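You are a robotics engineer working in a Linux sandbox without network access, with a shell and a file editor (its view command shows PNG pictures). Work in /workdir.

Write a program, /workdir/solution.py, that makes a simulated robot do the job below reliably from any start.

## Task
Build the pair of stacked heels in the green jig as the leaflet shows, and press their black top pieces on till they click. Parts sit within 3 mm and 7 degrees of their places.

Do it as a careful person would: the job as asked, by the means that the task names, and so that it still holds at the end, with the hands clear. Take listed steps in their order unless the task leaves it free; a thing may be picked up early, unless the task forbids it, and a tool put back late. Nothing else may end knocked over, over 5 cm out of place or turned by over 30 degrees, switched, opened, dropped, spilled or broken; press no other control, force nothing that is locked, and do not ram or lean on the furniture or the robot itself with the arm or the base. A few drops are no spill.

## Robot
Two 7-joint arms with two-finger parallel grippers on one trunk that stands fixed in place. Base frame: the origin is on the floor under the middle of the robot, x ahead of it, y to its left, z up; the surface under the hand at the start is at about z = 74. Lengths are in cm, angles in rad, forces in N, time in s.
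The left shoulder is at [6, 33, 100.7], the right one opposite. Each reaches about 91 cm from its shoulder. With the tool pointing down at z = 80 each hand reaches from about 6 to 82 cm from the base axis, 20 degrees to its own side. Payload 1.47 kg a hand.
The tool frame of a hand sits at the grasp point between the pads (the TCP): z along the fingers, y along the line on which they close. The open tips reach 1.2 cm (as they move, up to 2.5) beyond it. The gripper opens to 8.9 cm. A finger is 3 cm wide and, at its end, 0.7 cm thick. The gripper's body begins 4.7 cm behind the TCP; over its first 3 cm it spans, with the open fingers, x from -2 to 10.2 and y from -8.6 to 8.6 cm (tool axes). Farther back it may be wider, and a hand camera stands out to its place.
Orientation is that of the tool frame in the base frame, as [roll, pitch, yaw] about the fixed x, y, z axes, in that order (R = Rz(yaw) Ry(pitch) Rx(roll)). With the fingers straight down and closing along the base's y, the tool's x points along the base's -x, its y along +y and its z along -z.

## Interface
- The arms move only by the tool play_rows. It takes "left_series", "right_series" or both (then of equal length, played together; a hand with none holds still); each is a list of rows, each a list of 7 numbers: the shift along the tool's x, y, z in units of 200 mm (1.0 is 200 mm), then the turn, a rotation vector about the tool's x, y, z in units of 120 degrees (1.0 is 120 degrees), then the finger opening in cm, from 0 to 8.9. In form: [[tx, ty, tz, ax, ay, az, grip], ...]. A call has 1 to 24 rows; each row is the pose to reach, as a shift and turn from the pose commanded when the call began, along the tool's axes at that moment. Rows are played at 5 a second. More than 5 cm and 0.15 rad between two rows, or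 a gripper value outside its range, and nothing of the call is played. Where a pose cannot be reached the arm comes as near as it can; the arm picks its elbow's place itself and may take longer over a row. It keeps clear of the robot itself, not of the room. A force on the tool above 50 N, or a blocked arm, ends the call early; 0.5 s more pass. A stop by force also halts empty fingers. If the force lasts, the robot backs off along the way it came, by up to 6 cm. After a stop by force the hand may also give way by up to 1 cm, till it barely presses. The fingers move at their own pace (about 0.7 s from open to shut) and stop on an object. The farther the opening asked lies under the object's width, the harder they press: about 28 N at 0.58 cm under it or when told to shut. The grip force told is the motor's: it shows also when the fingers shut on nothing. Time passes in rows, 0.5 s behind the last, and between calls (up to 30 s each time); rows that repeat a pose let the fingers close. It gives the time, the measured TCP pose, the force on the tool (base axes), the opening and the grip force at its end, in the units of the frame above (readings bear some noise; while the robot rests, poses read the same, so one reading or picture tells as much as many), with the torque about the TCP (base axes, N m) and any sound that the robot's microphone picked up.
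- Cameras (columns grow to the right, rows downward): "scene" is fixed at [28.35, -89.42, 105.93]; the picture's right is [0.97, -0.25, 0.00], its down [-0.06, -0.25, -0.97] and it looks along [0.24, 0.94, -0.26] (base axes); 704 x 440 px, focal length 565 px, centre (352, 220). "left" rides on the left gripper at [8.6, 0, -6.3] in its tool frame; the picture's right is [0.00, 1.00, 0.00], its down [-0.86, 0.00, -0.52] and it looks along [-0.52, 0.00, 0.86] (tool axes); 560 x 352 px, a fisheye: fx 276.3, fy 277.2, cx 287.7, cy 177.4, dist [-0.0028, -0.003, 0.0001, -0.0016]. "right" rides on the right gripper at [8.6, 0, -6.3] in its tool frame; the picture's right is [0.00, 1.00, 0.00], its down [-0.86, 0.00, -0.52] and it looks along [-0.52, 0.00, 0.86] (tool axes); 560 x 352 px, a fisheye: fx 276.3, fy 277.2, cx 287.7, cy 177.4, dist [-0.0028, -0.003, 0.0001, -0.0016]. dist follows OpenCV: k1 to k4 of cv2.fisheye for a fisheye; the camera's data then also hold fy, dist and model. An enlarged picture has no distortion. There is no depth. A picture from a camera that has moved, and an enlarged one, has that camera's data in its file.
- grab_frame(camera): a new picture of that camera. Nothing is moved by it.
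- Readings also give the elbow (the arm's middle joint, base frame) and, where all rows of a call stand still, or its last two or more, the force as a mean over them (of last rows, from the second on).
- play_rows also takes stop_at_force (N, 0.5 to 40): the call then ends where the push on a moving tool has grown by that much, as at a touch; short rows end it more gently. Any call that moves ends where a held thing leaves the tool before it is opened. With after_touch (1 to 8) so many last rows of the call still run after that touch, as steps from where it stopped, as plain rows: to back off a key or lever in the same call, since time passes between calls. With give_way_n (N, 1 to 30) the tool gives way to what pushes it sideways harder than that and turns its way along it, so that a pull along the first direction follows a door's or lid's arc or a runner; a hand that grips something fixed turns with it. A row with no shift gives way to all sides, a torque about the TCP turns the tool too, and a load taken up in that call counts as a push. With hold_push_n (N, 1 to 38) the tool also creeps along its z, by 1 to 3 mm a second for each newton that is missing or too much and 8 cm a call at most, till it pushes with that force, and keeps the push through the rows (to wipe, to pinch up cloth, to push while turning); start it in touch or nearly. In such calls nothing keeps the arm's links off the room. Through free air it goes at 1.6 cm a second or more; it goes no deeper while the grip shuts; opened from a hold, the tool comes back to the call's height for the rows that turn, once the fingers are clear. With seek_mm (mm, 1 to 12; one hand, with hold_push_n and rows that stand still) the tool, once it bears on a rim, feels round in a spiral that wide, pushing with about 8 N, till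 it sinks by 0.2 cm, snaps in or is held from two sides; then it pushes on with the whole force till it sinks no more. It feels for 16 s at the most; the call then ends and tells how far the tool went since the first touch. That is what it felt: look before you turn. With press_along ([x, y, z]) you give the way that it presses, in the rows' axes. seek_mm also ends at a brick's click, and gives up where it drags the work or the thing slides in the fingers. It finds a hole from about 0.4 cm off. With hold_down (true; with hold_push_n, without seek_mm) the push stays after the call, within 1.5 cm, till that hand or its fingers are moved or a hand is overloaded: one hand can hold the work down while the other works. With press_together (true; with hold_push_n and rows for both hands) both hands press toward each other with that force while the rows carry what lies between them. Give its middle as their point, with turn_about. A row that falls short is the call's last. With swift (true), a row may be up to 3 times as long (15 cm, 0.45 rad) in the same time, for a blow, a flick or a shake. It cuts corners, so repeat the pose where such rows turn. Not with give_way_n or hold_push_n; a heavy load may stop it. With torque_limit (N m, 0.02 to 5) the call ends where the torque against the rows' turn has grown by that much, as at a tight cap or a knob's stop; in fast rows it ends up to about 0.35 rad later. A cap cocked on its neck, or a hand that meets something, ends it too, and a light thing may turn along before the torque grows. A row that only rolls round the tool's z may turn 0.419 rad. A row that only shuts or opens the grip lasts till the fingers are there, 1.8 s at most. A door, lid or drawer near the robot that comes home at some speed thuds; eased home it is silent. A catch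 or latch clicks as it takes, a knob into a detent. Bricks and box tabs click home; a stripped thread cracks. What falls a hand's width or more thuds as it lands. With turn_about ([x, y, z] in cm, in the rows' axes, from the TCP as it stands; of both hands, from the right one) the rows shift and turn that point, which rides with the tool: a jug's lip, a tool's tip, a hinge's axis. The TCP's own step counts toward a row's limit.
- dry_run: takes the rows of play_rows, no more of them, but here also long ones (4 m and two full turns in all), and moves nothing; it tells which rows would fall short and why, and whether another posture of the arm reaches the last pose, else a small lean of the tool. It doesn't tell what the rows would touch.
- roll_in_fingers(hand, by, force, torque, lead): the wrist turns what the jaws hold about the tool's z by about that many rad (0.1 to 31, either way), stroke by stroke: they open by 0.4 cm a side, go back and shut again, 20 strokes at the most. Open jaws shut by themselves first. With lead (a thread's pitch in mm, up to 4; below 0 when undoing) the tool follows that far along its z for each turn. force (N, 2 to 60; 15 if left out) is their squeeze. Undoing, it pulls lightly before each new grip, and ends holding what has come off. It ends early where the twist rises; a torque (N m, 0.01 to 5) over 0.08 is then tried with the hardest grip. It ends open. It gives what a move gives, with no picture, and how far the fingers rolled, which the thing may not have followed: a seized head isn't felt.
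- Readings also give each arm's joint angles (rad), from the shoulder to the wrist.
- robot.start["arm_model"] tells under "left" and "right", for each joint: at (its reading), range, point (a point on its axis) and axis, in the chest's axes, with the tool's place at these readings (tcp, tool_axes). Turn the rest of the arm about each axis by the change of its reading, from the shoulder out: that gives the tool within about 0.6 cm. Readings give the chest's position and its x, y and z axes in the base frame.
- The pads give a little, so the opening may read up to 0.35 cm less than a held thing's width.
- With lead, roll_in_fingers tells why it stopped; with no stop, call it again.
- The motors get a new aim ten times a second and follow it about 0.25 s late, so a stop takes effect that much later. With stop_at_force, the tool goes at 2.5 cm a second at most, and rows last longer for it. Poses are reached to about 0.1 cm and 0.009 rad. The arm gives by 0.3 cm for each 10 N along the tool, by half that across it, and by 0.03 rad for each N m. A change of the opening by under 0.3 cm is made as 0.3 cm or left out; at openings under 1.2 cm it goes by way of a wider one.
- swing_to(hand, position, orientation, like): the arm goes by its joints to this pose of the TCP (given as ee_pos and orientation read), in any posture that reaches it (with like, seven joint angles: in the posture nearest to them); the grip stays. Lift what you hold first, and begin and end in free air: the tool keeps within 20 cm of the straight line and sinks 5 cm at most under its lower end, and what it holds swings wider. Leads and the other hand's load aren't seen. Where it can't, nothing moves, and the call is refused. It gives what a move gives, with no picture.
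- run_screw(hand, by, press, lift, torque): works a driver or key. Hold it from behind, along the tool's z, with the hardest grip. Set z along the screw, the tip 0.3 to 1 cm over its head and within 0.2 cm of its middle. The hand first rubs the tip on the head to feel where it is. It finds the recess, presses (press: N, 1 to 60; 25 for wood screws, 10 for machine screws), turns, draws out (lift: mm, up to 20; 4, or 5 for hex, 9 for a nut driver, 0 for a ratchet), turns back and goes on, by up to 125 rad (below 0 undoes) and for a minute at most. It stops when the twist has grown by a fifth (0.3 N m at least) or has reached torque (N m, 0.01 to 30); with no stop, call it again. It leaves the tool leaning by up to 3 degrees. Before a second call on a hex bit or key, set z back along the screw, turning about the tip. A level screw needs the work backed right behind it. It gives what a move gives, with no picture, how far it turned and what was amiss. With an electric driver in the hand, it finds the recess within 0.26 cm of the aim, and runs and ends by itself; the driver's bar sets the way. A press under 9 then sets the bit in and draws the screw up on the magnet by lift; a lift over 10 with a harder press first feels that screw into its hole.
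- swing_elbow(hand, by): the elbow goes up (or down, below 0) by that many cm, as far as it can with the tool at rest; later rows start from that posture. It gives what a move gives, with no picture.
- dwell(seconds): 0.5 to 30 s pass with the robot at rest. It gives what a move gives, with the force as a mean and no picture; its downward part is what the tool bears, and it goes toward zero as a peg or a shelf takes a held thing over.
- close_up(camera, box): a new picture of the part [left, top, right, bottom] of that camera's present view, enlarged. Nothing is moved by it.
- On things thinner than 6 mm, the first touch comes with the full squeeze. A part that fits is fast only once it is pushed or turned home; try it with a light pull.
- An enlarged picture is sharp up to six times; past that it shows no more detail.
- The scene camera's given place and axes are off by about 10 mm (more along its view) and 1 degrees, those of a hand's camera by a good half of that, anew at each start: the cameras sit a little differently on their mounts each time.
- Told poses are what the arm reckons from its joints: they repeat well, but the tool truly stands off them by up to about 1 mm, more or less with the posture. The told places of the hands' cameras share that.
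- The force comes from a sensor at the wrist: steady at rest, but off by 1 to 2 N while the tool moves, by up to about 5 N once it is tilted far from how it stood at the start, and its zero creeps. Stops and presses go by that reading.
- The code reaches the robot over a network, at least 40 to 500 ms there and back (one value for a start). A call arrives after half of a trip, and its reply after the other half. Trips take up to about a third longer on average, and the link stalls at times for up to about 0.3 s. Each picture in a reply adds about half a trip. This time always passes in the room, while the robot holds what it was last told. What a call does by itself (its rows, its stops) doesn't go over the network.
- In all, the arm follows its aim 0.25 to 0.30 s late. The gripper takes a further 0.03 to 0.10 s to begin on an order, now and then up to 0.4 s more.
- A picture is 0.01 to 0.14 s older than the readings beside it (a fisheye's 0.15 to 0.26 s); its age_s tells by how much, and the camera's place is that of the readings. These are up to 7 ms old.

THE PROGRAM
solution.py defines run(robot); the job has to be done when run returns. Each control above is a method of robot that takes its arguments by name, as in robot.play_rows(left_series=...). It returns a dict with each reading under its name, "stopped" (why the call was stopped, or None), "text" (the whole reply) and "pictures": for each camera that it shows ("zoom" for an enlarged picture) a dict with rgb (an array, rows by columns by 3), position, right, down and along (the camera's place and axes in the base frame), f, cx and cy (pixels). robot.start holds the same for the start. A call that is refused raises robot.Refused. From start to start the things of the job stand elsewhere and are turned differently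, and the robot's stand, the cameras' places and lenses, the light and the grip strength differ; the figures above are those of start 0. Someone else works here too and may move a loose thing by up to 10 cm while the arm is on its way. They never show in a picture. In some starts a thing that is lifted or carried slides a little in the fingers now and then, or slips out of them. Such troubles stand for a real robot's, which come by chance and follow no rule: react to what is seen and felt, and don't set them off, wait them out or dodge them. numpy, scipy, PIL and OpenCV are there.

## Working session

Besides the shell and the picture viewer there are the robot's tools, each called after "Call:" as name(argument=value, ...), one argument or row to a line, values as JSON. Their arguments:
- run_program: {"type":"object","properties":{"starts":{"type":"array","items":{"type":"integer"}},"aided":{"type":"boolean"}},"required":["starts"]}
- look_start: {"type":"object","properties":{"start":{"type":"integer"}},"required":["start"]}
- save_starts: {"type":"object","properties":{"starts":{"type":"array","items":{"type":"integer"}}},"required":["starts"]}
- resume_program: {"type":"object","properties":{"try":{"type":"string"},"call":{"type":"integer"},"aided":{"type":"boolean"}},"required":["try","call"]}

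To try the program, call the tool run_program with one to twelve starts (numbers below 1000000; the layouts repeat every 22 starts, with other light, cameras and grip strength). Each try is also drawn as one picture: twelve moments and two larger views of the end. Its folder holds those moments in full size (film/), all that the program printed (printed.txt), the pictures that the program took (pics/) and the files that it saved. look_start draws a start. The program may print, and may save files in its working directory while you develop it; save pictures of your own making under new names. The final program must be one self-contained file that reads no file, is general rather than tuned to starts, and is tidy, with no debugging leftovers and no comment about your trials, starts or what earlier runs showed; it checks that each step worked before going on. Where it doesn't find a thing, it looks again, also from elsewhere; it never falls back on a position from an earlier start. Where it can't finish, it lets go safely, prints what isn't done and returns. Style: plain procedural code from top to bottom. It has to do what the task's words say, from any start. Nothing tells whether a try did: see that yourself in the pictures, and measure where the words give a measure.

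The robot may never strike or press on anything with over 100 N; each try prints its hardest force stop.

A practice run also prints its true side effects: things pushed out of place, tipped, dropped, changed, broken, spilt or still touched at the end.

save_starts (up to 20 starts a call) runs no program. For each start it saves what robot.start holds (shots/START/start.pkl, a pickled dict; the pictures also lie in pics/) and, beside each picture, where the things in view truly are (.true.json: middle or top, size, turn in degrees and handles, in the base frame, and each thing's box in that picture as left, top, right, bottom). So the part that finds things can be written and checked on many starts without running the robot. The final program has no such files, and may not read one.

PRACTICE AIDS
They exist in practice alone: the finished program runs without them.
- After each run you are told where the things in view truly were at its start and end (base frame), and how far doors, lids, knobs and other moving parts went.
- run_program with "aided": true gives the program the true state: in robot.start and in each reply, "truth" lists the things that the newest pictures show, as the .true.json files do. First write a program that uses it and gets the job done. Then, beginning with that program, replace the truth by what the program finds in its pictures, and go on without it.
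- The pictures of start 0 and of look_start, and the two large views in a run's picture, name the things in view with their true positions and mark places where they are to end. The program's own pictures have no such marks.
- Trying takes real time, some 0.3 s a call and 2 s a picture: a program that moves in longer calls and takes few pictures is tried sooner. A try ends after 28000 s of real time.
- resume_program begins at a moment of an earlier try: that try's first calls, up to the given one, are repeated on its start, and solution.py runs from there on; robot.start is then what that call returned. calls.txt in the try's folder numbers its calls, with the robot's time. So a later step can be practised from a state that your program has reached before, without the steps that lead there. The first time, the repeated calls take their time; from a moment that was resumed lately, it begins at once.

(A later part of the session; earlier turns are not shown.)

```bash
cd /workdir; cat dev/p3_move.py dev/p4_survey.py
```

```text
# ---------------------------------------------------------------- moving
def note(reply):
    if 'left_ee_pos' in reply:
        world['reading'] = reply
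    return reply


def tool_now(hand):
    T = np.eye(4)
    T[:3, :3] = Rotation.from_euler('xyz', world['reading'][hand + '_orientation']).as_matrix()
    T[:3, 3] = world['reading'][hand + '_ee_pos']
    return T


def gap_now(hand):
    return world['reading'][hand + '_finger_gap']


def stretch(hand, tool):
    """How far the wrist has to be from the shoulder for a tool pose, and how far it has to twist."""
    x, y, z = tool[:3, :3].T @ (apply(tool, (0, 0, -WRIST_BACK)) - world['shoulder'][hand])
    return np.hypot(np.hypot(x, y) - WRIST_ASIDE, z), np.arctan2(y, x)


def reachable(hand, *tools):
    return all(20 < length <= ARM_REACH and abs(twist) <= MAX_TWIST
               for length, twist in (stretch(hand, tool) for tool in tools))


def bearing(hand, point):
    x, y = point[:2] - world['shoulder'][hand][:2]
    return np.arctan2(y, x)


def hand_points(gap):
    """Points on the outside of the hand, in the tool's frame."""
    tip, points = tip_length(gap), []
    for x, y, z in ((1.5, 0, 0), (1.5, 0.7, 0), (1.0, 1.3, 0.9), (1.5, 0, 1.3), (1.5, 0.7, 1.3), (1.5, 0, 2.6),
                    (1.5, 0.7, 2.6), (1.0, 1.3, 2.6), (1.5, 1.8, 4.2), (0.8, 3.0, 5.8), (0.8, 4.3, 7.5)):
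        points += [(a * x, b * (gap / 2 + y), tip - z) for a in (-1, -0.5, 0, 0.5, 1) for b in (-1, 1)]
    for box in (((-2, 0, 2), np.linspace(-5, 5, 9), (-4.7,)), ((7, 8.6, 10.2), (-2, 0, 2), (-4.7, -7.5)),
                ((-6.3, -4), (-2, 0, 2), (-8, -12)), ((-4.5, 4.5), (-4, 0, 4), (-15, -20, -25))):
        points += product(*box)
    return np.array(points, float)


def room_for(hand, tool, gap, obstacles):
    """The least distance from the hand at a pose to the obstacles and the leaflet."""
    points = apply(tool, hand_points(gap))
    twist = stretch(hand, tool)[1]
    wrist = apply(tool, (-WRIST_ASIDE * np.cos(twist), -WRIST_ASIDE * np.sin(twist), -WRIST_BACK))
    points = np.vstack([points, wrist + [(x, y, -6) for x in (-4, 0, 4) for y in (-4, 0, 4)]])
    room = min(before_leaflet(points).min() - 1, points[-50:, 2].min() - world['bench'] - 0.5)
    for kind, T in obstacles:
        if apart(T, tool) < 35:
            room = min(room, outside(kind, T, points).min())
    return room


def play(hand, tools, **options):
    """Pass through tool poses, one a row. Gives the last reply.

    Rows count from the commanded pose, which no reading tells: it is tracked in world['aim']."""
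    for first in range(0, len(tools), 24):
        batch = tools[first:first + 24]
        rows = [[float(v) for v in (*step[:3, 3] / 20, *turn_of(step) / np.radians(120), world['grip'][hand])]
                for step in inverse(world['aim'][hand]) @ np.array(batch)]
        reply = note(world['robot'].play_rows(**{hand + '_series': rows}, **options))
        off = inverse(batch[-1]) @ tool_now(hand)
        share = 1 if reply['stopped'] else max(0.25, 1 - 0.07 / (np.linalg.norm(off[:3, 3]) + 1e-9))
        world['aim'][hand] = batch[-1] @ pose(share * off[:3, 3], share * turn_of(off))
        if reply['stopped']:
            break
    return reply


def leg(start, goal, pace, turn=None):
    """Evenly spaced poses after start up to goal, turning about the vertical by turn."""
    turn = wrap(azimuth_of(goal) - azimuth_of(start)) if turn is None else turn
    rest = turn_of(inverse(start) @ pose(turn=-turn * UP) @ goal)
    shift = goal[:3, 3] - start[:3, 3]
    count = int(max(1, np.ceil(np.linalg.norm(shift) / pace), np.ceil(np.hypot(turn, np.linalg.norm(rest)) / 0.12)))
    tools = []
    for t in np.arange(1, count + 1) / count:
        tools.append(pose(turn=t * turn * UP) @ start @ pose(turn=t * rest))
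        tools[-1][:3, 3] = start[:3, 3] + t * shift
    return tools


def through(hand, stages, **options):
    """Go along straight lines; stages: the pose that each ends at, and the length of its rows."""
    tools = [world['aim'][hand]]
    for goal, pace in stages:
        tools += leg(tools[-1], goal, pace)
    return play(hand, tools[1:] + tools[-1:], **options)


def body_of(hand):
    """Points on the outside of the hand and its load, in the tool's frame."""
    load = world['load']
    if load and load['hand'] == hand:
        return np.vstack([hand_points(load['width']), corners(load['kind'], inverse(load['grasp']))])
    return hand_points(world['grip'][hand])


def drawn_in(hand, tool):
    """The pose, pulled toward the shoulder till it is in reach and clear of the leaflet."""
    body = body_of(hand)
    for _ in range(100):
        if stretch(hand, tool)[0] <= ARM_REACH + 0.1 and before_leaflet(apply(tool, body)).min() > 0.5:
            break
        tool = pose(-0.3 * heading(bearing(hand, tool[:3, 3]))) @ tool
    return tool


def lifted(hand, tool):
    """The pose, raised till the hand and its load are over the tops of all things."""
    return raised(tool, max(0, world['bench'] + CARRY - apply(tool, body_of(hand))[:, 2].min()))


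def travel(hand, goal):
    """Go up, over the tops of all things and down to a pose."""
    start = world['aim'][hand]
    last_joint = SIDE[hand] * world['reading'][hand + '_joint angles'][6]
    twist = last_joint + wrap(stretch(hand, start)[1] - last_joint)
    about = stretch(hand, goal)[1] - twist + bearing(hand, goal[:3, 3]) - bearing(hand, start[:3, 3])
    turn = about + wrap(azimuth_of(goal) - azimuth_of(start) - about)
    over_start, over_goal = lifted(hand, start), lifted(hand, goal)
    way = leg(start, over_start, 1.0) + [over_start]
    way += [drawn_in(hand, lifted(hand, tool)) for tool in leg(over_start, over_goal, 3.0, turn)]
    reply = through(hand, [(tool, 4.0) for tool in way] + [(goal, 1.5)])
    if np.linalg.norm(tool_now(hand)[:3, 3] - goal[:3, 3]) > 0.8:
        raise Trouble('the %s hand did not get where it was sent (%s)' % (hand, reply['stopped']))


def set_grip(hand, opening):
    world['grip'][hand] = float(np.clip(opening, 0, OPEN))
    play(hand, [world['aim'][hand]] * 3)


def lower(hand, level, force, pace):
    """Sink straight down to a height unless something pushes back. Gives how far above it the tool stays."""
    aim = world['aim'][hand]
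    through(hand, [(raised(aim, level - aim[2, 3]), pace)], stop_at_force=force)
    return tool_now(hand)[2, 3] - level


def park(hand):
    travel(hand, tool_pose((36, 46 * SIDE[hand], world['bench'] + 24), 0.5 * SIDE[hand]))
    if world['busy'] == hand:
        world['busy'] = None


def take_turn(hand):
    """Clear the other hand out of the way."""
    if world['busy'] not in (None, hand):
        park(world['busy'])
    world['busy'] = hand


def aimed_at(point, azimuth, lean, distance):
    """The tool pose whose camera has a point in the middle of its picture."""
    return tool_pose(point, azimuth, lean, CAMERA_AT + distance * np.array([-np.sin(CAMERA_TILT), 0, np.cos(CAMERA_TILT)]))


# ---------------------------------------------------------------- survey and calibration
def survey_views(hand, shift=0.0):
    """Wide pictures from above of this hand's half of the bench."""
    take_turn(hand)
    world['grip'][hand] = OPEN
    views = []
    for x, y in ((45, 40), (45, 12), (70, 12), (70, 40)):
        travel(hand, aimed_at((x + shift, SIDE[hand] * (y - shift), world['bench']), 0, CAMERA_TILT, 38))
        views.append(wide_view(hand))
    return views


def adjust_mount(hand, sightings, jig):
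    """Fit the camera's true place on the hand, and the jig's pose, to all views of the jig."""
    def unpack(state):
        return pose(state[:3], state[3:6]), flat(*state[6:10])

    mount = world['mount'][hand]
    state = np.r_[mount[:3, 3], turn_of(mount), jig[:3, 3], yaw_of(jig), np.zeros(3 * len(sightings))]
    sets = []
    for view, T in sightings:
        edges = edges_near(view, 'jig', view['told'] @ mount @ T, 0.12, ())
        misses, weights = edge_misses(view, edges, view['told'] @ mount @ T, 0.05)
        at = (project(view, apply(view['told'] @ mount @ T, edges['points'])) * edges['across']).sum(1)
        sets.append((view, edges, at + misses * edges['scale'], np.sqrt(weights)))

    def errors(state):
        mount, jig = unpack(state)
        parts = [state[:3] / 1.5, state[3:6] / 0.03, [(state[8] - world['bench'] - HEIGHT['jig']) / 0.1], state[10:] / 0.02]
        for (view, edges, found, weights), slack in zip(sets, state[10:].reshape(-1, 3)):
            at = (project(view, apply(jig, edges['points']) + slack, view['told'] @ mount) * edges['across']).sum(1)
            parts.append((at - found) * weights / 1.5)
        return np.concatenate(parts)

    return unpack(least_squares(errors, state, x_scale='jac').x)


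def calibrate(hand, views):
    """Look at the jig from several sides to learn how the camera really sits on the hand."""
    sightings, jig = [], world['jig']
    for view in views:
        T, support = find_jig(view)
        if support > 0.5:
            sightings.append((view, inverse(eye_of(view)) @ T))
    if sightings:
        world['mount'][hand], jig = adjust_mount(hand, sightings, jig)
    take_turn(hand)
    near = min((apply(jig, (x, 0, 0)) for x in (-3, 3)), key=lambda p: np.linalg.norm(p - world['shoulder'][hand]))
    for turn, lean, distance in ((140, 0, 24), (70, 0, 18), (0, 30, 15), (0, 10, 24), (-70, 0, 18), (-140, 0, 18)):
        azimuth = bearing(hand, near) + np.radians(turn)
        travel(hand, drawn_in(hand, aimed_at(near, azimuth, np.radians(lean), distance)))
        view = close_view(hand, apply(jig, [(x, y, 0) for x in (-9, 9) for y in (-6, 6)]))
        guesses = scatter(jig[:2, 3], jig[2, 3], [yaw_of(jig)], 2.4, 0.3)
        T, support = search(view, 'jig', guesses, (1, 1, 1, 0.02, 0.02, 0.05), 0.8)
        if support > 0.5:
            sightings.append((view, inverse(eye_of(view)) @ T))
            world['mount'][hand], jig = adjust_mount(hand, sightings, jig)
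    if len(sightings) < 4:
        raise Trouble('the %s camera could not be calibrated on the jig' % hand)
    return jig


def remember(view, found):
    """Bring the list of loose things up to date with a wide picture."""
    eye = eye_of(view)[:3, 3]
    for thing in found:
        rim = apply(thing['T'], np.c_[FOOTPRINT[thing['kind']][0], np.zeros(len(FOOTPRINT[thing['kind']][0]))])
        if thing['support'] < 0.55 or in_sight(view, rim).mean() < 0.9:
            continue
        thing['worth'] = thing['support'] / np.linalg.norm(thing['T'][:3, 3] - eye)
        same = [old for old in world['things'] if apart(old['T'], thing['T']) < 3]
        if all(old['worth'] < thing['worth'] if old['kind'] == thing['kind'] else old['support'] < thing['support']
               for old in same):
            world['things'] = [old for old in world['things'] if not any(old is one for one in same)] + [thing]


def look_down(hand):
    view = wide_view(hand)
    remember(view, find_things(view))


def survey():
    views = {hand: survey_views(hand) for hand in HANDS}
    jig, support = max((find_jig(view) for hand in HANDS for view in views[hand]), key=lambda one: one[1])
    if support < 0.5:
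        raise Trouble('the jig was not found')
    world['jig'] = flat(*jig[:2, 3], world['bench'] + HEIGHT['jig'], yaw_of(jig))
    world['leaflet'] = find_leaflet(views['left'] + views['right'])
    world['jigs'] = {hand: calibrate(hand, views[hand]) for hand in HANDS[::-1]}
    world['jig'] = world['jigs']['left']
    views = views['left'] + views['right']
    for view in views:
        view.pop('map', None)
        view.pop('names', None)
    world['leaflet'] = find_leaflet(views)
    for view in views:
        remember(view, find_things(view))


def begin(robot):
    start = robot.start
    chest, axes = np.array(start['chest position']), np.array(start['chest axes'])
    world.update(robot=robot, reading=start, bench=74.0, leaflet=None, busy=None, things=[], emptied=[], lens={}, step=STEPS[0], load=None,
                 grip=dict.fromkeys(HANDS, OPEN), mount={hand: np.eye(4) for hand in HANDS},
                 shoulder={hand: chest + np.array(start['arm_model'][hand]['point'][0]) @ axes for hand in HANDS})
    world['aim'] = {hand: tool_now(hand) for hand in HANDS}
```

```bash
cd /workdir; cat dev/p5_plan.py dev/p6_handle.py
```

```text
# ---------------------------------------------------------------- choosing a grasp
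UNFIT = 1000.0                     # the cost of what cannot be done
DOWEL_TURNS = np.radians([s * a for a in (22, 45, 68, 90, 112, 135, 158) for s in (-1, 1)])


def dowels_in(holder):
    return [holder @ pose((x, 0, HEIGHT['dowel'] - HOLDER_SUNK)) for x in HOLDER_HOLES]


def loose(kind):
    """The poses of the things of a kind that wait on the bench."""
    poses = [thing['T'] for thing in world['things'] if thing['kind'] == kind]
    if kind == 'dowel':
        poses += [T for holder in loose('holder') for T in dowels_in(holder)
                  if all(apart(T, hole) > 2 for hole in world['emptied'])]
    return poses


def places(kind):
    """Where the parts of a kind belong in the finished pair."""
    if kind == 'dowel':
        return [seat @ pose((*hole, HEIGHT[kind] - DOWEL_SUNK)) for seat in places('seat') for hole in HOLES]
    level = sum(HEIGHT[below] for below in LAYERS[:LAYERS.index(kind) + 1]) - POCKET_DEPTH
    return [world['jig'] @ pose((x, 0, level)) for x in POCKETS]


def obstacles(step):
    """What a hand has to keep clear of once a step of the leaflet is done."""
    things = [(kind, T) for kind in (*STEPS, 'holder') for T in loose(kind)] + [('jig', world['jig'])]
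    return things + [(kind, T) for kind in STEPS[:STEPS.index(step) + 1] for T in places(kind)]


def layer_grasps(kind, rough=False):
    """Ways to pinch a layer, best from its flat face to its back. Rough ones do only to move it nearer."""
    sides = [(0, 0.0), (np.pi / 2, 0.6)]
    rim = np.vstack([FOOTPRINT[kind][0], [(s * 0.925 * RADIUS[kind], -BREAST) for s in (-1, 1)]])
    if rough:
        sides += [(s * np.arctan2(*np.abs(rim[-1])), 2.0) for s in (-1, 1)]
    clear = 0.2 + (POCKET_DEPTH if kind == 'seat' and not rough else 0)
    grasps = []
    for (side, cost), flip, lean, spare in product(sides, (0, np.pi), (0, 10, 20, 30, 40, 50)[:6 if rough else 3], (1.6, 0.8)):
        across = rim @ heading(side + flip + np.pi / 2)[:2]
        corner = (heading(side + flip + np.pi / 2) * (across.max() + across.min()) / 2
                  - heading(side + flip) * 1.5 * max(0, 1 - lean / 35) + UP * (clear - HEIGHT[kind]))
        tool = tool_pose(corner, side + flip, np.radians(lean), (-1.5, 0, tip_length(np.ptp(across))))
        grasps.append(dict(grasp=tool, width=np.ptp(across), spare=spare, cost=cost + lean / 12 + 3 * (1.6 - spare)))
    return grasps


def dowel_grasps():
    """Ways to hold a standing dowel by its top, off the middle of the pads to leave room for its neighbour."""
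    width = 2 * DOWEL_RADIUS
    return [dict(grasp=tool_pose((0, 0, -0.9), 0, np.radians(lean), (aside, 0, tip_length(width) - 0.9)),
                 width=width, spare=1.2, cost=lean / 12)
            for lean, aside in product((0, 10, 20, 30, 40), (0.4,))]


def strain(hand, kind, T, way, things, turns=DOWEL_TURNS):
    """The cost of having a thing at T in a grasp, and T turned the best way if the thing is round."""
    others = [one for one in things if apart(one[1], T) > (0.5 if kind == 'dowel' else 2) or one[0] == 'jig']
    best = UNFIT, T
    for turn in turns if kind == 'dowel' else (0,):
        turned = T @ pose(turn=turn * UP)
        tool = turned @ way['grasp']
        if reachable(hand, tool, raised(tool, 6)):
            room = min(room_for(hand, tool, way['width'] + spare, others) for spare in (0, way['spare']))
            length, twist = stretch(hand, tool)
            cost = 0.5 / max(min(room, 2), 0.1) + 0.15 * abs(twist) + 0.2 * max(0, length - ARM_REACH + 3)
            if room > 0.15 and cost < best[0]:
                best = cost, turned
    return best


def moves_between(kind, starts, goals, grasps):
    """The cheapest move of a thing from each start to each goal, as a table."""
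    table, things = [[dict(cost=UNFIT, kind=kind, start=start) for _ in goals] for start in starts], obstacles(kind)
    for hand, way in product(HANDS, grasps):
        picks = [strain(hand, kind, T, way, things) for T in starts]
        if min(cost for cost, _ in picks) < UNFIT:
            puts = [strain(hand, kind, T, way, things) for T in goals]
            for (i, (pick, start)), (j, (put, goal)) in product(enumerate(picks), enumerate(puts)):
                if way['cost'] + pick + put < table[i][j]['cost']:
                    table[i][j] = dict(way, cost=way['cost'] + pick + put, kind=kind, hand=hand, start=start, goal=goal)
    return table


def share_out(kind, goals):
    """One move for each goal that a loose thing can be spared for, the cheapest first."""
    starts = loose(kind)
    if not starts:
        return []
    table = moves_between(kind, starts, goals, dowel_grasps() if kind == 'dowel' else layer_grasps(kind))
    pairs = zip(*linear_sum_assignment([[move['cost'] for move in row] for row in table]))
    return sorted((dict(table[i][j], place=goals[j]) for i, j in pairs), key=lambda move: move['cost'])


def move_nearer(kind, start, place):
    """A move that lays a layer on a free spot from where it can be taken to its place; None if there is none."""
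    things, grasps = obstacles(world['step']), layer_grasps(kind, rough=True)
    picks = [(way['cost'] + strain(hand, kind, start, way, things)[0], hand, way) for hand in HANDS for way in grasps]
    cost, hand, way = min(picks, key=lambda pick: pick[0])
    spots = [np.array([x, y, start[2, 3]]) for x in np.arange(34, 58, 3) for y in np.arange(-24, 25, 3)]
    spots = [spot for spot in spots if all(beside(*thing, spot[None])[0] > 7 for thing in things)]
    for spot in sorted(spots, key=lambda spot: np.hypot(spot[0] - 46, spot[1])) if cost < UNFIT else ():
        for turn in (0, 0.7, -0.7):
            goal = flat(*spot, bearing(hand, spot) + turn - azimuth_of(way['grasp']))
            if (strain(hand, kind, goal, way, things)[0] < UNFIT and stretch(hand, goal @ way['grasp'])[0] > 30
                    and moves_between(kind, [goal], [place], layer_grasps(kind))[0][0]['cost'] < UNFIT):
                return dict(way, cost=cost, kind=kind, hand=hand, start=start, goal=goal, place=None)
    return None


# ---------------------------------------------------------------- taking
def forget(kind, T):
    world['things'] = [thing for thing in world['things'] if thing['kind'] != kind or apart(thing['T'], T) > 1.5]


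def enlist(kind, T, support):
    forget(kind, T)
    world['things'].append(dict(kind=kind, T=T, support=support, worth=support / 10))


def on_bench(kind, T):
    """The pose, made level if the thing lies flat on the bench."""
    if tilt_of(T) < 0.05 and abs(T[2, 3] - HEIGHT[kind] - world['bench']) < 0.35:
        return flat(*T[:2, 3], world['bench'] + HEIGHT[kind], yaw_of(T))
    return T


def find_again(hand, kind, T):
    """Measure a loose thing from just above it. If it is not there any more, the list learns of it."""
    listed, known = kind, T
    if kind == 'dowel':
        listed, known = 'holder', min(loose('holder'), key=lambda holder: apart(holder, T))
    wide = wide_view(hand)
    found = find_things(wide)
    guess = min([thing['T'] for thing in found if thing['kind'] == listed and apart(thing['T'], known) < 3] or [known],
                key=lambda one: apart(one, known))
    view = close_view(hand, np.vstack([corners(listed, guess, 0.5), corners(kind, T, 0.5)]))
    seen, support = fit(view, listed, guess, LYING, 0.4)
    forget(listed, known)
    if support > 0.6:
        enlist(listed, on_bench(listed, seen), support)
    remember(wide, found)
    turn = wrap((1 + (listed == 'holder')) * (yaw_of(seen) - yaw_of(known)))
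    if support <= 0.6 or apart(seen, known) > 1 or abs(turn) > 0.25:
        raise Trouble('a %s is not where it was' % listed)
    if kind != 'dowel':
        return on_bench(kind, seen)
    hole = min(dowels_in(seen), key=lambda one: apart(one, T))
    return flat(*hole[:2, 3], T[2, 3], yaw_of(T))


def holds(move):
    return abs(gap_now(move['hand']) - move['width']) < 0.45


def take(move):
    """Pinch a loose thing and make it the hand's load."""
    hand, kind = move['hand'], move['kind']
    take_turn(hand)
    world['grip'][hand] = move['width'] + move['spare']
    above = move['start'] @ move['grasp']
    travel(hand, drawn_in(hand, lifted(hand, above)))
    T = find_again(hand, kind, move['start'])
    tool = T @ move['grasp']
    if strain(hand, kind, T, move, obstacles(world['step']), (0,))[0] >= UNFIT:
        raise Trouble('something now lies in the way to a %s' % kind)
    through(hand, [(lifted(hand, tool), 1.5), (raised(tool, 1.2), 0.5), (tool, 0.2)], stop_at_force=5)
    if np.linalg.norm(tool_now(hand)[:3, 3] - tool[:3, 3]) > 0.3:
        raise Trouble('the fingers met something on their way down to a %s' % kind)
    set_grip(hand, move['width'] - 0.8)
    if not holds(move):
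        set_grip(hand, move['width'] + move['spare'])
        raise Trouble('the fingers did not close on the %s' % kind)
    forget(kind, T)
    if kind == 'dowel':
        world['emptied'].append(T)
    world['load'] = move


def let_go(move):
    """Open the fingers and rise straight up."""
    hand = move['hand']
    set_grip(hand, move['width'] + move['spare'])
    world['load'] = None
    aim = world['aim'][hand]
    through(hand, [(raised(aim, 1.5), 0.5), (lifted(hand, raised(aim, 6)), 1.5)])


def measure_load(view, move):
    """Bring the grasp up to date with how the load really sits in the fingers. Gives the load's pose."""
    kind, tool, axes = move['kind'], view['tool'], np.abs(move['grasp'][:3, :3])
    held = inverse(move['grasp'])
    best = fit(view, kind, tool @ held, np.r_[axes @ (0.2, 0.1, 0.06), axes @ (0.01, 0.015, 0.02)])
    if best[1] < 0.7:
        pivot = pose((0, 0, tip_length(move['width']) - 0.6))
        guesses = [tool @ pose((x, 0, z)) @ pivot @ pose(turn=(0, turn, 0)) @ inverse(pivot) @ held
                   for x in np.arange(-1.2, 1.3, 0.3) for z in np.arange(-0.3, 1.3, 0.3) for turn in np.arange(-0.4, 0.41, 0.08)]
        slid = search(view, kind, guesses, np.r_[axes @ (0.5, 0.1, 0.5), axes @ (0.03, 0.1, 0.05)], 0.3, keep=8)
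        best = max(best, (slid[0], slid[1] - 0.04), key=lambda one: one[1])
    if best[1] < 0.5:
        raise Trouble('the %s cannot be made out in the fingers' % kind)
    move['grasp'] = inverse(best[0]) @ tool
    return best[0]


def lay_down(move, T):
    """Set the load down on the bench at a free spot."""
    hand, kind = move['hand'], move['kind']
    tool = T @ move['grasp']
    travel(hand, lifted(hand, tool))
    through(hand, [(raised(tool, 1.5), 0.5), (raised(tool, -0.4), 0.15)], stop_at_force=4)
    let_go(move)
    enlist(kind, T, 0.6)


# ---------------------------------------------------------------- placing
NUDGES = [(0, 0), (0, 0), (0.1, 0), (-0.1, 0), (0, 0.1), (0, -0.1), (0.18, 0.06), (-0.18, -0.06), (0, 0)]


def as_seen_by(hand, T):
    """A place in the jig as this hand's own calibration has it."""
    return world['jigs'][hand] @ inverse(world['jig']) @ T


def measure_place(view, move, load):
    """Where the load has to go, from what it goes into: the pocket, the seat or the pair of dowels."""
    kind, hand = move['kind'], move['hand']
    goal = as_seen_by(hand, move['goal'])
    seat = min((as_seen_by(hand, T) for T in places('seat')), key=lambda T: apart(T, goal))
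    pins = [T for T in (as_seen_by(hand, T) for T in places('dowel')) if apart(T, seat) < 2]
    hidden, level = [block_of(kind, load)], (0.3, 0.3, 0.04, 0.003, 0.003, 0.04)
    if kind == 'seat':
        found, support = fit(view, 'pocket', raised(seat, POCKET_DEPTH - HEIGHT['seat']), level, 0.4, hidden)
    else:
        below = 'seat' if kind == 'dowel' else LAYERS[LAYERS.index(kind) - 1]
        guess = min((as_seen_by(hand, T) for T in places(below)), key=lambda T: apart(T, goal))
        others = [block_of('dowel', T, 0.1) for T in pins if apart(T, goal) > 0.5]
        found, support = fit(view, below, guess, level, 0.4, hidden + others)
    if support < 0.5:
        raise Trouble('the place for a %s cannot be made out' % kind)
    if kind == 'dowel':
        hole = min((apply(found, (*hole, 0)) for hole in HOLES), key=lambda p: apart(pose(p), goal))
        return flat(*hole[:2], goal[2, 3], yaw_of(goal))
    if kind != 'seat':
        tips = [fit(view, 'tip', flat(*apply(found, (*hole, 0))[:2], pins[0][2, 3], 0), (0.08, 0.08, 0.04, 0.01, 0.01, 0.01),
                    0.2, hidden + [block_of(below, found, 0)]) for hole in HOLES]
        if min(support for _, support in tips) > 0.55:
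            first, second = (T[:3, 3] for T, _ in tips)
            turn = wrap(np.arctan2(*(second - first)[1::-1]) - yaw_of(found))
            found = flat(*(first + second) / 2, yaw_of(found) + turn / 2) @ pose((0, -HOLES[0][1], 0))
    return flat(*found[:2, 3], goal[2, 3], yaw_of(found))


def entry(kind):
    """How far above its place a part first meets what it goes into."""
    if kind in ('seat', 'dowel'):
        return POCKET_DEPTH if kind == 'seat' else DOWEL_SUNK
    return places('dowel')[0][2, 3] - places(kind)[0][2, 3] + HEIGHT[kind]


def line_up(move):
    """Hold the load beside its place, where the camera sees both, and measure them. Gives the place."""
    hand, kind = move['hand'], move['kind']
    tool = move['goal'] @ move['grasp']
    travel(hand, drawn_in(hand, lifted(hand, pose(-5 * heading(azimuth_of(tool))) @ tool)))
    if not holds(move):
        raise Trouble('the %s has left the fingers' % kind)
    seat = min(places('seat'), key=lambda T: apart(T, move['goal']))
    view = close_view(hand, np.vstack([corners(kind, tool_now(hand) @ inverse(move['grasp']), 1.0),
                                       corners('seat', seat, 0.3), corners(kind, move['goal'])]))
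    return measure_place(view, move, measure_load(view, move))


def feel_in(move, goal):
    """Lower the load into its place, giving way at each touch. Tells whether it went in."""
    hand, kind = move['hand'], move['kind']
    tool, depth = goal @ move['grasp'], entry(kind)
    stages = [(lifted(hand, tool), 0.5), (raised(tool, depth + 0.45), 0.5)]
    through(hand, stages, stop_at_force=5)
    if np.linalg.norm((tool_now(hand) - stages[-1][0])[:3, 3]) > 0.3 or not holds(move):
        return False
    left = lower(hand, tool[2, 3] + depth - 0.45, 3.5, 0.1) + depth - 0.45
    if kind == 'top':
        return abs(left - depth) < 0.3 or left < depth
    if left > depth - 0.25 and kind != 'seat':
        left = lower(hand, tool[2, 3] + depth - 0.45, 6, 0.1) + depth - 0.45
    if left > depth - 0.25:
        return False
    for force in (5, 7, 9):
        left = lower(hand, tool[2, 3] - 0.1, force, 0.2) - 0.1
        if left < 0.2:
            break
    return holds(move)


def push_till_click(hand, limit):
    """Press down with growing force. Tells whether a click was heard."""
    start, zero = tool_now(hand), world['reading'][hand + '_contact_force'][2]
    for _ in range(16):
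        aim, now = world['aim'][hand], tool_now(hand)
        goal = raised(aim, -0.2)
        reply = play(hand, leg(aim, goal, 0.1) + [goal] * 2)
        if not reply['stopped']:
            world['aim'][hand] = goal
        if 'heard:' in reply['text'] and 'snap' in reply['text'].split('heard:')[1]:
            return True
        if reply['stopped'] or reply[hand + '_contact_force'][2] - zero > limit or start[2, 3] - now[2, 3] > 0.9:
            break
    return False


def ease_off(hand):
    """Take the load off the arm without drawing the tool back."""
    for _ in range(2):
        play(hand, [raised(tool_now(hand), 0.05)] * 2)


def check(hand, kind, goal):
    """Look whether a part sits in its place. Gives its pose, or None if it is not seen, and the verdict."""
    view = close_view(hand, corners(kind, goal, 1.0))
    if kind == 'dowel':
        T, support = fit(view, 'tip', goal, (0.06, 0.06, 0.5, 0.03, 0.03, 0.01), 0.4)
    else:
        pins = [block_of('dowel', T, 0.15) for T in places('dowel')] if kind not in ('seat', 'top') else []
        fits = [fit(view, kind, raised(goal, up), (0.3, 0.3, 0.4, 0.06, 0.06, 0.06), 0.4, pins) for up in (0, 0.5)]
        T, support = max(fits, key=lambda one: one[1])
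    off = inverse(goal) @ T
    return (T if support > 0.5 else None), (support > 0.5 and np.linalg.norm(off[:3, 3]) < 0.45 and tilt_of(off) < 0.045
                                            and abs(yaw_of(off)) < 0.08)


def put(move):
    """Bring the load into its place in the jig, let go of it and look whether it sits."""
    hand, kind = move['hand'], move['kind']
    for nudge in NUDGES:
        goal = line_up(move)
        shift = flat(0, 0, 0, azimuth_of(goal @ move['grasp']))[:3, :2] @ nudge
        if feel_in(move, pose(shift) @ goal):
            break
    else:
        raise Trouble('a %s does not go into its place' % kind)
    clicked = kind == 'top' and push_till_click(hand, 38)
    if kind == 'top':
        ease_off(hand)
    let_go(move)
    T, sits = check(hand, kind, goal)
    log('placed', kind, sits, clicked, ps(goal), ps(T), truth_near(goal, 1.5))
    if not sits:
        raise Trouble('a %s does not sit in its place' % kind)
```

```bash
cd /workdir; cat dev/p9_main.py dev/dbg.py dev/probe1.py; cat dev/lg.sh dev/build.sh; ls; ls runs 2>/dev/null | tail -40
```

```text
# ---------------------------------------------------------------- the job
def look_for(kind, count, near):
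    """Look over the bench, first round a point, till that many loose things of a kind are known."""
    hand = world['busy'] or 'right'
    take_turn(hand)
    world['grip'][hand] = OPEN
    if near is not None:
        travel(hand, drawn_in(hand, aimed_at((*near[:2], world['bench']), bearing(hand, near), CAMERA_TILT, 30)))
        look_down(hand)
    for shift, side in product((0, 6), sorted(HANDS, key=lambda side: side != hand)):
        if len(loose(kind)) >= count:
            return
        world['emptied'] = []
        for view in survey_views(side, shift):
            remember(view, find_things(view))


def carry_out(move):
    log('=====', move['kind'], move['hand'], '%.1f' % move['cost'], ps(move['start']), ps(move['goal']), ps(move['grasp']), 'relocate' if move['place'] is None else '')
    try:
        take(move)
        if move['place'] is None:
            lay_down(move, move['goal'])
        else:
            put(move)
        return True
    except Trouble as trouble:
        log('TROUBLE', trouble, [t for t in _TRUTH.get('last', []) if t['tilt'] > 2])
        hand = move['hand']
        world['near'] = tool_now(hand)[:3, 3]
        if world['load'] and holds(move):
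            raise
        if world['load']:
            world['load'] = None
            travel(hand, drawn_in(hand, aimed_at((*world['near'][:2], world['bench']), bearing(hand, world['near']), CAMERA_TILT, 30)))
            wide_view(hand)
            log('DROPPED', [t for t in _TRUTH.get('last', [])])
        if 'sit' in str(trouble): raise
        return False


def do_step(kind):
    world['step'] = kind
    goals = places(kind)
    for _ in range(len(goals) + 8):
        if len(loose(kind)) < len(goals):
            look_for(kind, len(goals), world.get('near'))
        moves = share_out(kind, goals)
        if not moves:
            raise Trouble('no %s was found' % kind)
        move = moves[0] if moves[0]['cost'] < UNFIT else kind != 'dowel' and move_nearer(kind, moves[0]['start'], moves[0]['place'])
        if not move:
            raise Trouble('a %s cannot be reached' % kind)
        if carry_out(move):
            goals = [T for T in goals if T is not move['place']]
        if not goals:
            return
    raise Trouble('the %s step failed too often' % kind)


def gather():
    """Bring the layers nearer that no hand can take straight to the jig, while the way to them is free."""
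    for kind in LAYERS:
        for move in share_out(kind, places(kind)):
            nearer = move['cost'] >= UNFIT and move_nearer(kind, move['start'], move['place'])
            if nearer:
                carry_out(nearer)


def run(robot):
    begin(robot)
    try:
        for hand in HANDS:
            tool = tool_now(hand)
            like = [-SIDE[hand] * bearing(hand, tool[:3, 3]), 0.3, 0, 1.8, 0, 1.2, SIDE[hand] * stretch(hand, tool)[1]]
            log(like, world['reading'][hand + '_joint angles'])
            note(robot.swing_to(hand=hand, position=list(tool[:3, 3]), orientation=list(world['reading'][hand + '_orientation']), like=[float(v) for v in like]))
            world['aim'][hand] = tool_now(hand)
        survey()
        for h in HANDS: log('mount', h, ps(world['mount'][h]), 'jig', ps(world['jigs'][h]))
        gather()
        for kind in STEPS:
            do_step(kind)
        log('DONE')
    except Trouble as trouble:
        log('GAVE UP', trouble)
    for hand in HANDS:
        park(hand)


# ======================= development wrapper =======================
import pickle as _pk, time as _tm, traceback as _tb, builtins as _bi
from PIL import Image as _Im
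np.set_printoptions(precision=2, suppress=True, linewidth=200)
_T0 = _tm.time(); _N = [0]; _VIEWS = []; _TRUTH = {}
def log(*a):
    with open('log.txt', 'a') as f: _bi.print('[%d %.0f]' % (_N[0], world.get('reading', {}).get('time', 0)), *a, file=f)
def print(*a): log('PRINT', *a)
def ps(T):
    return 'None' if T is None else '(%.2f %.2f %.2f | %.1f %.1f %.1f)' % (*T[:3, 3], *np.degrees(Rotation.from_matrix(T[:3, :3]).as_euler('xyz')))
_KNOWN = ('time', 'left', 'right', 'chest', 'truth')
class _Spy:
    def __init__(s, r): s.r = r; s.start = r.start
    def __getattr__(s, name):
        def call(**kw):
            _N[0] += 1
            r = getattr(s.r, name)(**kw)
            if name not in ('grab_frame', 'close_up'):
                h = 'left' if 'left_series' in kw or kw.get('hand') == 'left' else 'right'
                odd = [l.replace('the force on the tool changed by as much as was asked', 'touch')[:(45 if 'as was asked' in l else 200)] for l in r['text'].split('\n') if l and (not l.startswith(_KNOWN) or ' hand ' in l)]
                log('  .', name[:5], h[0], len(kw.get(h + '_series', [])), {k: v for k, v in kw.items() if 'series' not in k} or '', r.get(h + '_ee_pos'), 'F', r.get(h + '_contact_force'), 'gap', r.get(h + '_finger_gap'), r.get(h + '_finger_force'), 'J', ' '.join('%.1f' % j for j in r.get(h + '_joint angles', [])), 'E', r.get(h + '_elbow', [0])[-1], odd or '')
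            if r.get('truth'): _TRUTH['last'] = r['truth']
            return r
        return call
def truth_near(T, d=3):
    return [(t['name'], t['centre'], t['yaw'], t['tilt']) for t in _TRUTH.get('last', []) if np.hypot(*(np.array(t['centre'][:2]) - T[:2, 3])) < d]
_mv = make_view
def make_view(picture, hand):
    v = _mv(picture, hand); v['n'] = _N[0]; v['fits'] = []; v['gap'] = gap_now(hand) if hand else 0; v['mount'] = world['mount'].get(hand); v['truth'] = _TRUTH.get('last')
    _VIEWS.append({k: x for k, x in v.items() if k not in ('image', 'rgb')} | {'jpg': cv2.imencode('.png', v['rgb'])[1]}); return v
_fit = fit; _search = search; _depth = [0]
def fit(view, kind, guess, spread, span=0.3, blocks=(), prior=None):
    T, s = _fit(view, kind, guess, spread, span, blocks, prior)
    if not _depth[0]: view['fits'].append((kind, T, s, blocks, guess, eye_of(view)))
    return T, s
def search(view, kind, guesses, spread, step, blocks=(), keep=3):
    _depth[0] += 1
    T, s = _search(view, kind, guesses, spread, step, blocks, keep)
    _depth[0] -= 1
    view['fits'].append((kind, T, s, blocks, guesses[len(guesses) // 2], eye_of(view)))
    return T, s
_ml = measure_load; _mp = measure_place; _fi = feel_in
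def measure_load(view, move):
    g = move['grasp']
    try: return _ml(view, move)
    finally: log('load', move['kind'], ps(g @ inverse(move['grasp'])), ['%.2f' % f[2] for f in view['fits']], truth_near(view['tool'] @ inverse(move['grasp']), 1.0))
def measure_place(view, move, load):
    n = len(view['fits'])
    try: return _mp(view, move, load)
    finally: log('place', [(f[0], ps(f[1])[:20], '%.2f' % f[2]) for f in view['fits'][n:]])
def feel_in(move, goal):
    ok = _fi(move, goal); log('feel', move['kind'], ok, (tool_now(move['hand']) - goal @ move['grasp'])[:3, 3]); return ok
_run = run
def run(robot):
    try:
        _run(_Spy(robot))
    except BaseException:
        log(_tb.format_exc()); _bi.print(_tb.format_exc()[-400:])
    log('real time', _tm.time() - _T0)
    _pk.dump(dict(views=_VIEWS,
                  world={k: x for k, x in world.items() if k not in ('robot', 'lens', 'reading')}), open('views.pkl', 'wb'))
import numpy as np
from scipy.spatial.transform import Rotation as Ro
def run(robot):
    h = 'right'; last = dict(robot.start)
    def show(tag, r):
        odd = [l[:30] + '..' + l[88:200] for l in r['text'].split('\n') if l and (not l.startswith(('time', 'left', 'right', 'chest', 'truth')) or ' hand ' in l)]
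        print(tag, r.get(h + '_ee_pos'), r.get(h + '_contact_force'), r.get(h + '_finger_gap'), odd); last.update(r)
    def tops():
        r = robot.grab_frame(camera=h)
        print('   ', [(t['name'][5:9], t['centre'][:2], t['yaw'], t['foot_top_z'][0]) for t in r['truth'] if abs(t['centre'][0] - 61) < 1.5 and abs(t['centre'][1] - last[h + '_ee_pos'][1]) < 3 and t['name'][5:9] in ('seat', 'iece')])
    def by(d, g, n=8, **k):
        R = Ro.from_euler('xyz', last[h + '_orientation']).as_matrix(); d = R.T @ np.array(d) / 20
        show('go', robot.play_rows(right_series=[[*map(float, d * min(1, (i + 1) / n)), 0, 0, 0, g] for i in range(n + 2)], **k))
    for k in range(4):
        by((-0.1, 0.03, 0.25), 4.3, 2); tops()
        by((0, 0, -2), 4.3, 20, stop_at_force=14); tops()
    for f in (20, 30, 38):
        show(f, robot.play_rows(right_series=[[0, 0, 0, 0, 0, 0, 4.3]] * 20, hold_push_n=f, give_way_n=2))
        tops()
#!/bin/bash
# lg.sh run_start [from-pattern] : the log without the plain moves
sed -n "/${2:-mount right}/,\$p" /workdir/runs/$1/log.txt | grep -v '\. play_ . [0-9]*  .*[0-9] $' | cut -c1-${3:-230}
#!/bin/bash
# build.sh [main file]: the development build
cd /workdir/dev; cat p[1-8]_*.py ${1:-p9_main.py} dbg.py > ../solution.py; python3 -m py_compile ../solution.py && rm -rf ../__pycache__
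dev
pics
runs
shots
solution.py
start0
003_start0
004_start0
004_start1
004_start10
004_start11
004_start2
004_start3
004_start4
004_start5
004_start6
004_start7
004_start8
004_start9
005_start22
006_start1
006_start10
006_start11
007_start10
007_start3
008_start3
009_start0
009_start1
009_start10
009_start11
009_start2
009_start3
009_start4
009_start5
009_start6
009_start7
009_start8
009_start9
010_start0
011_start0
011_start11
011_start3
011_start9
012_start3
013_start3
014_start3
```

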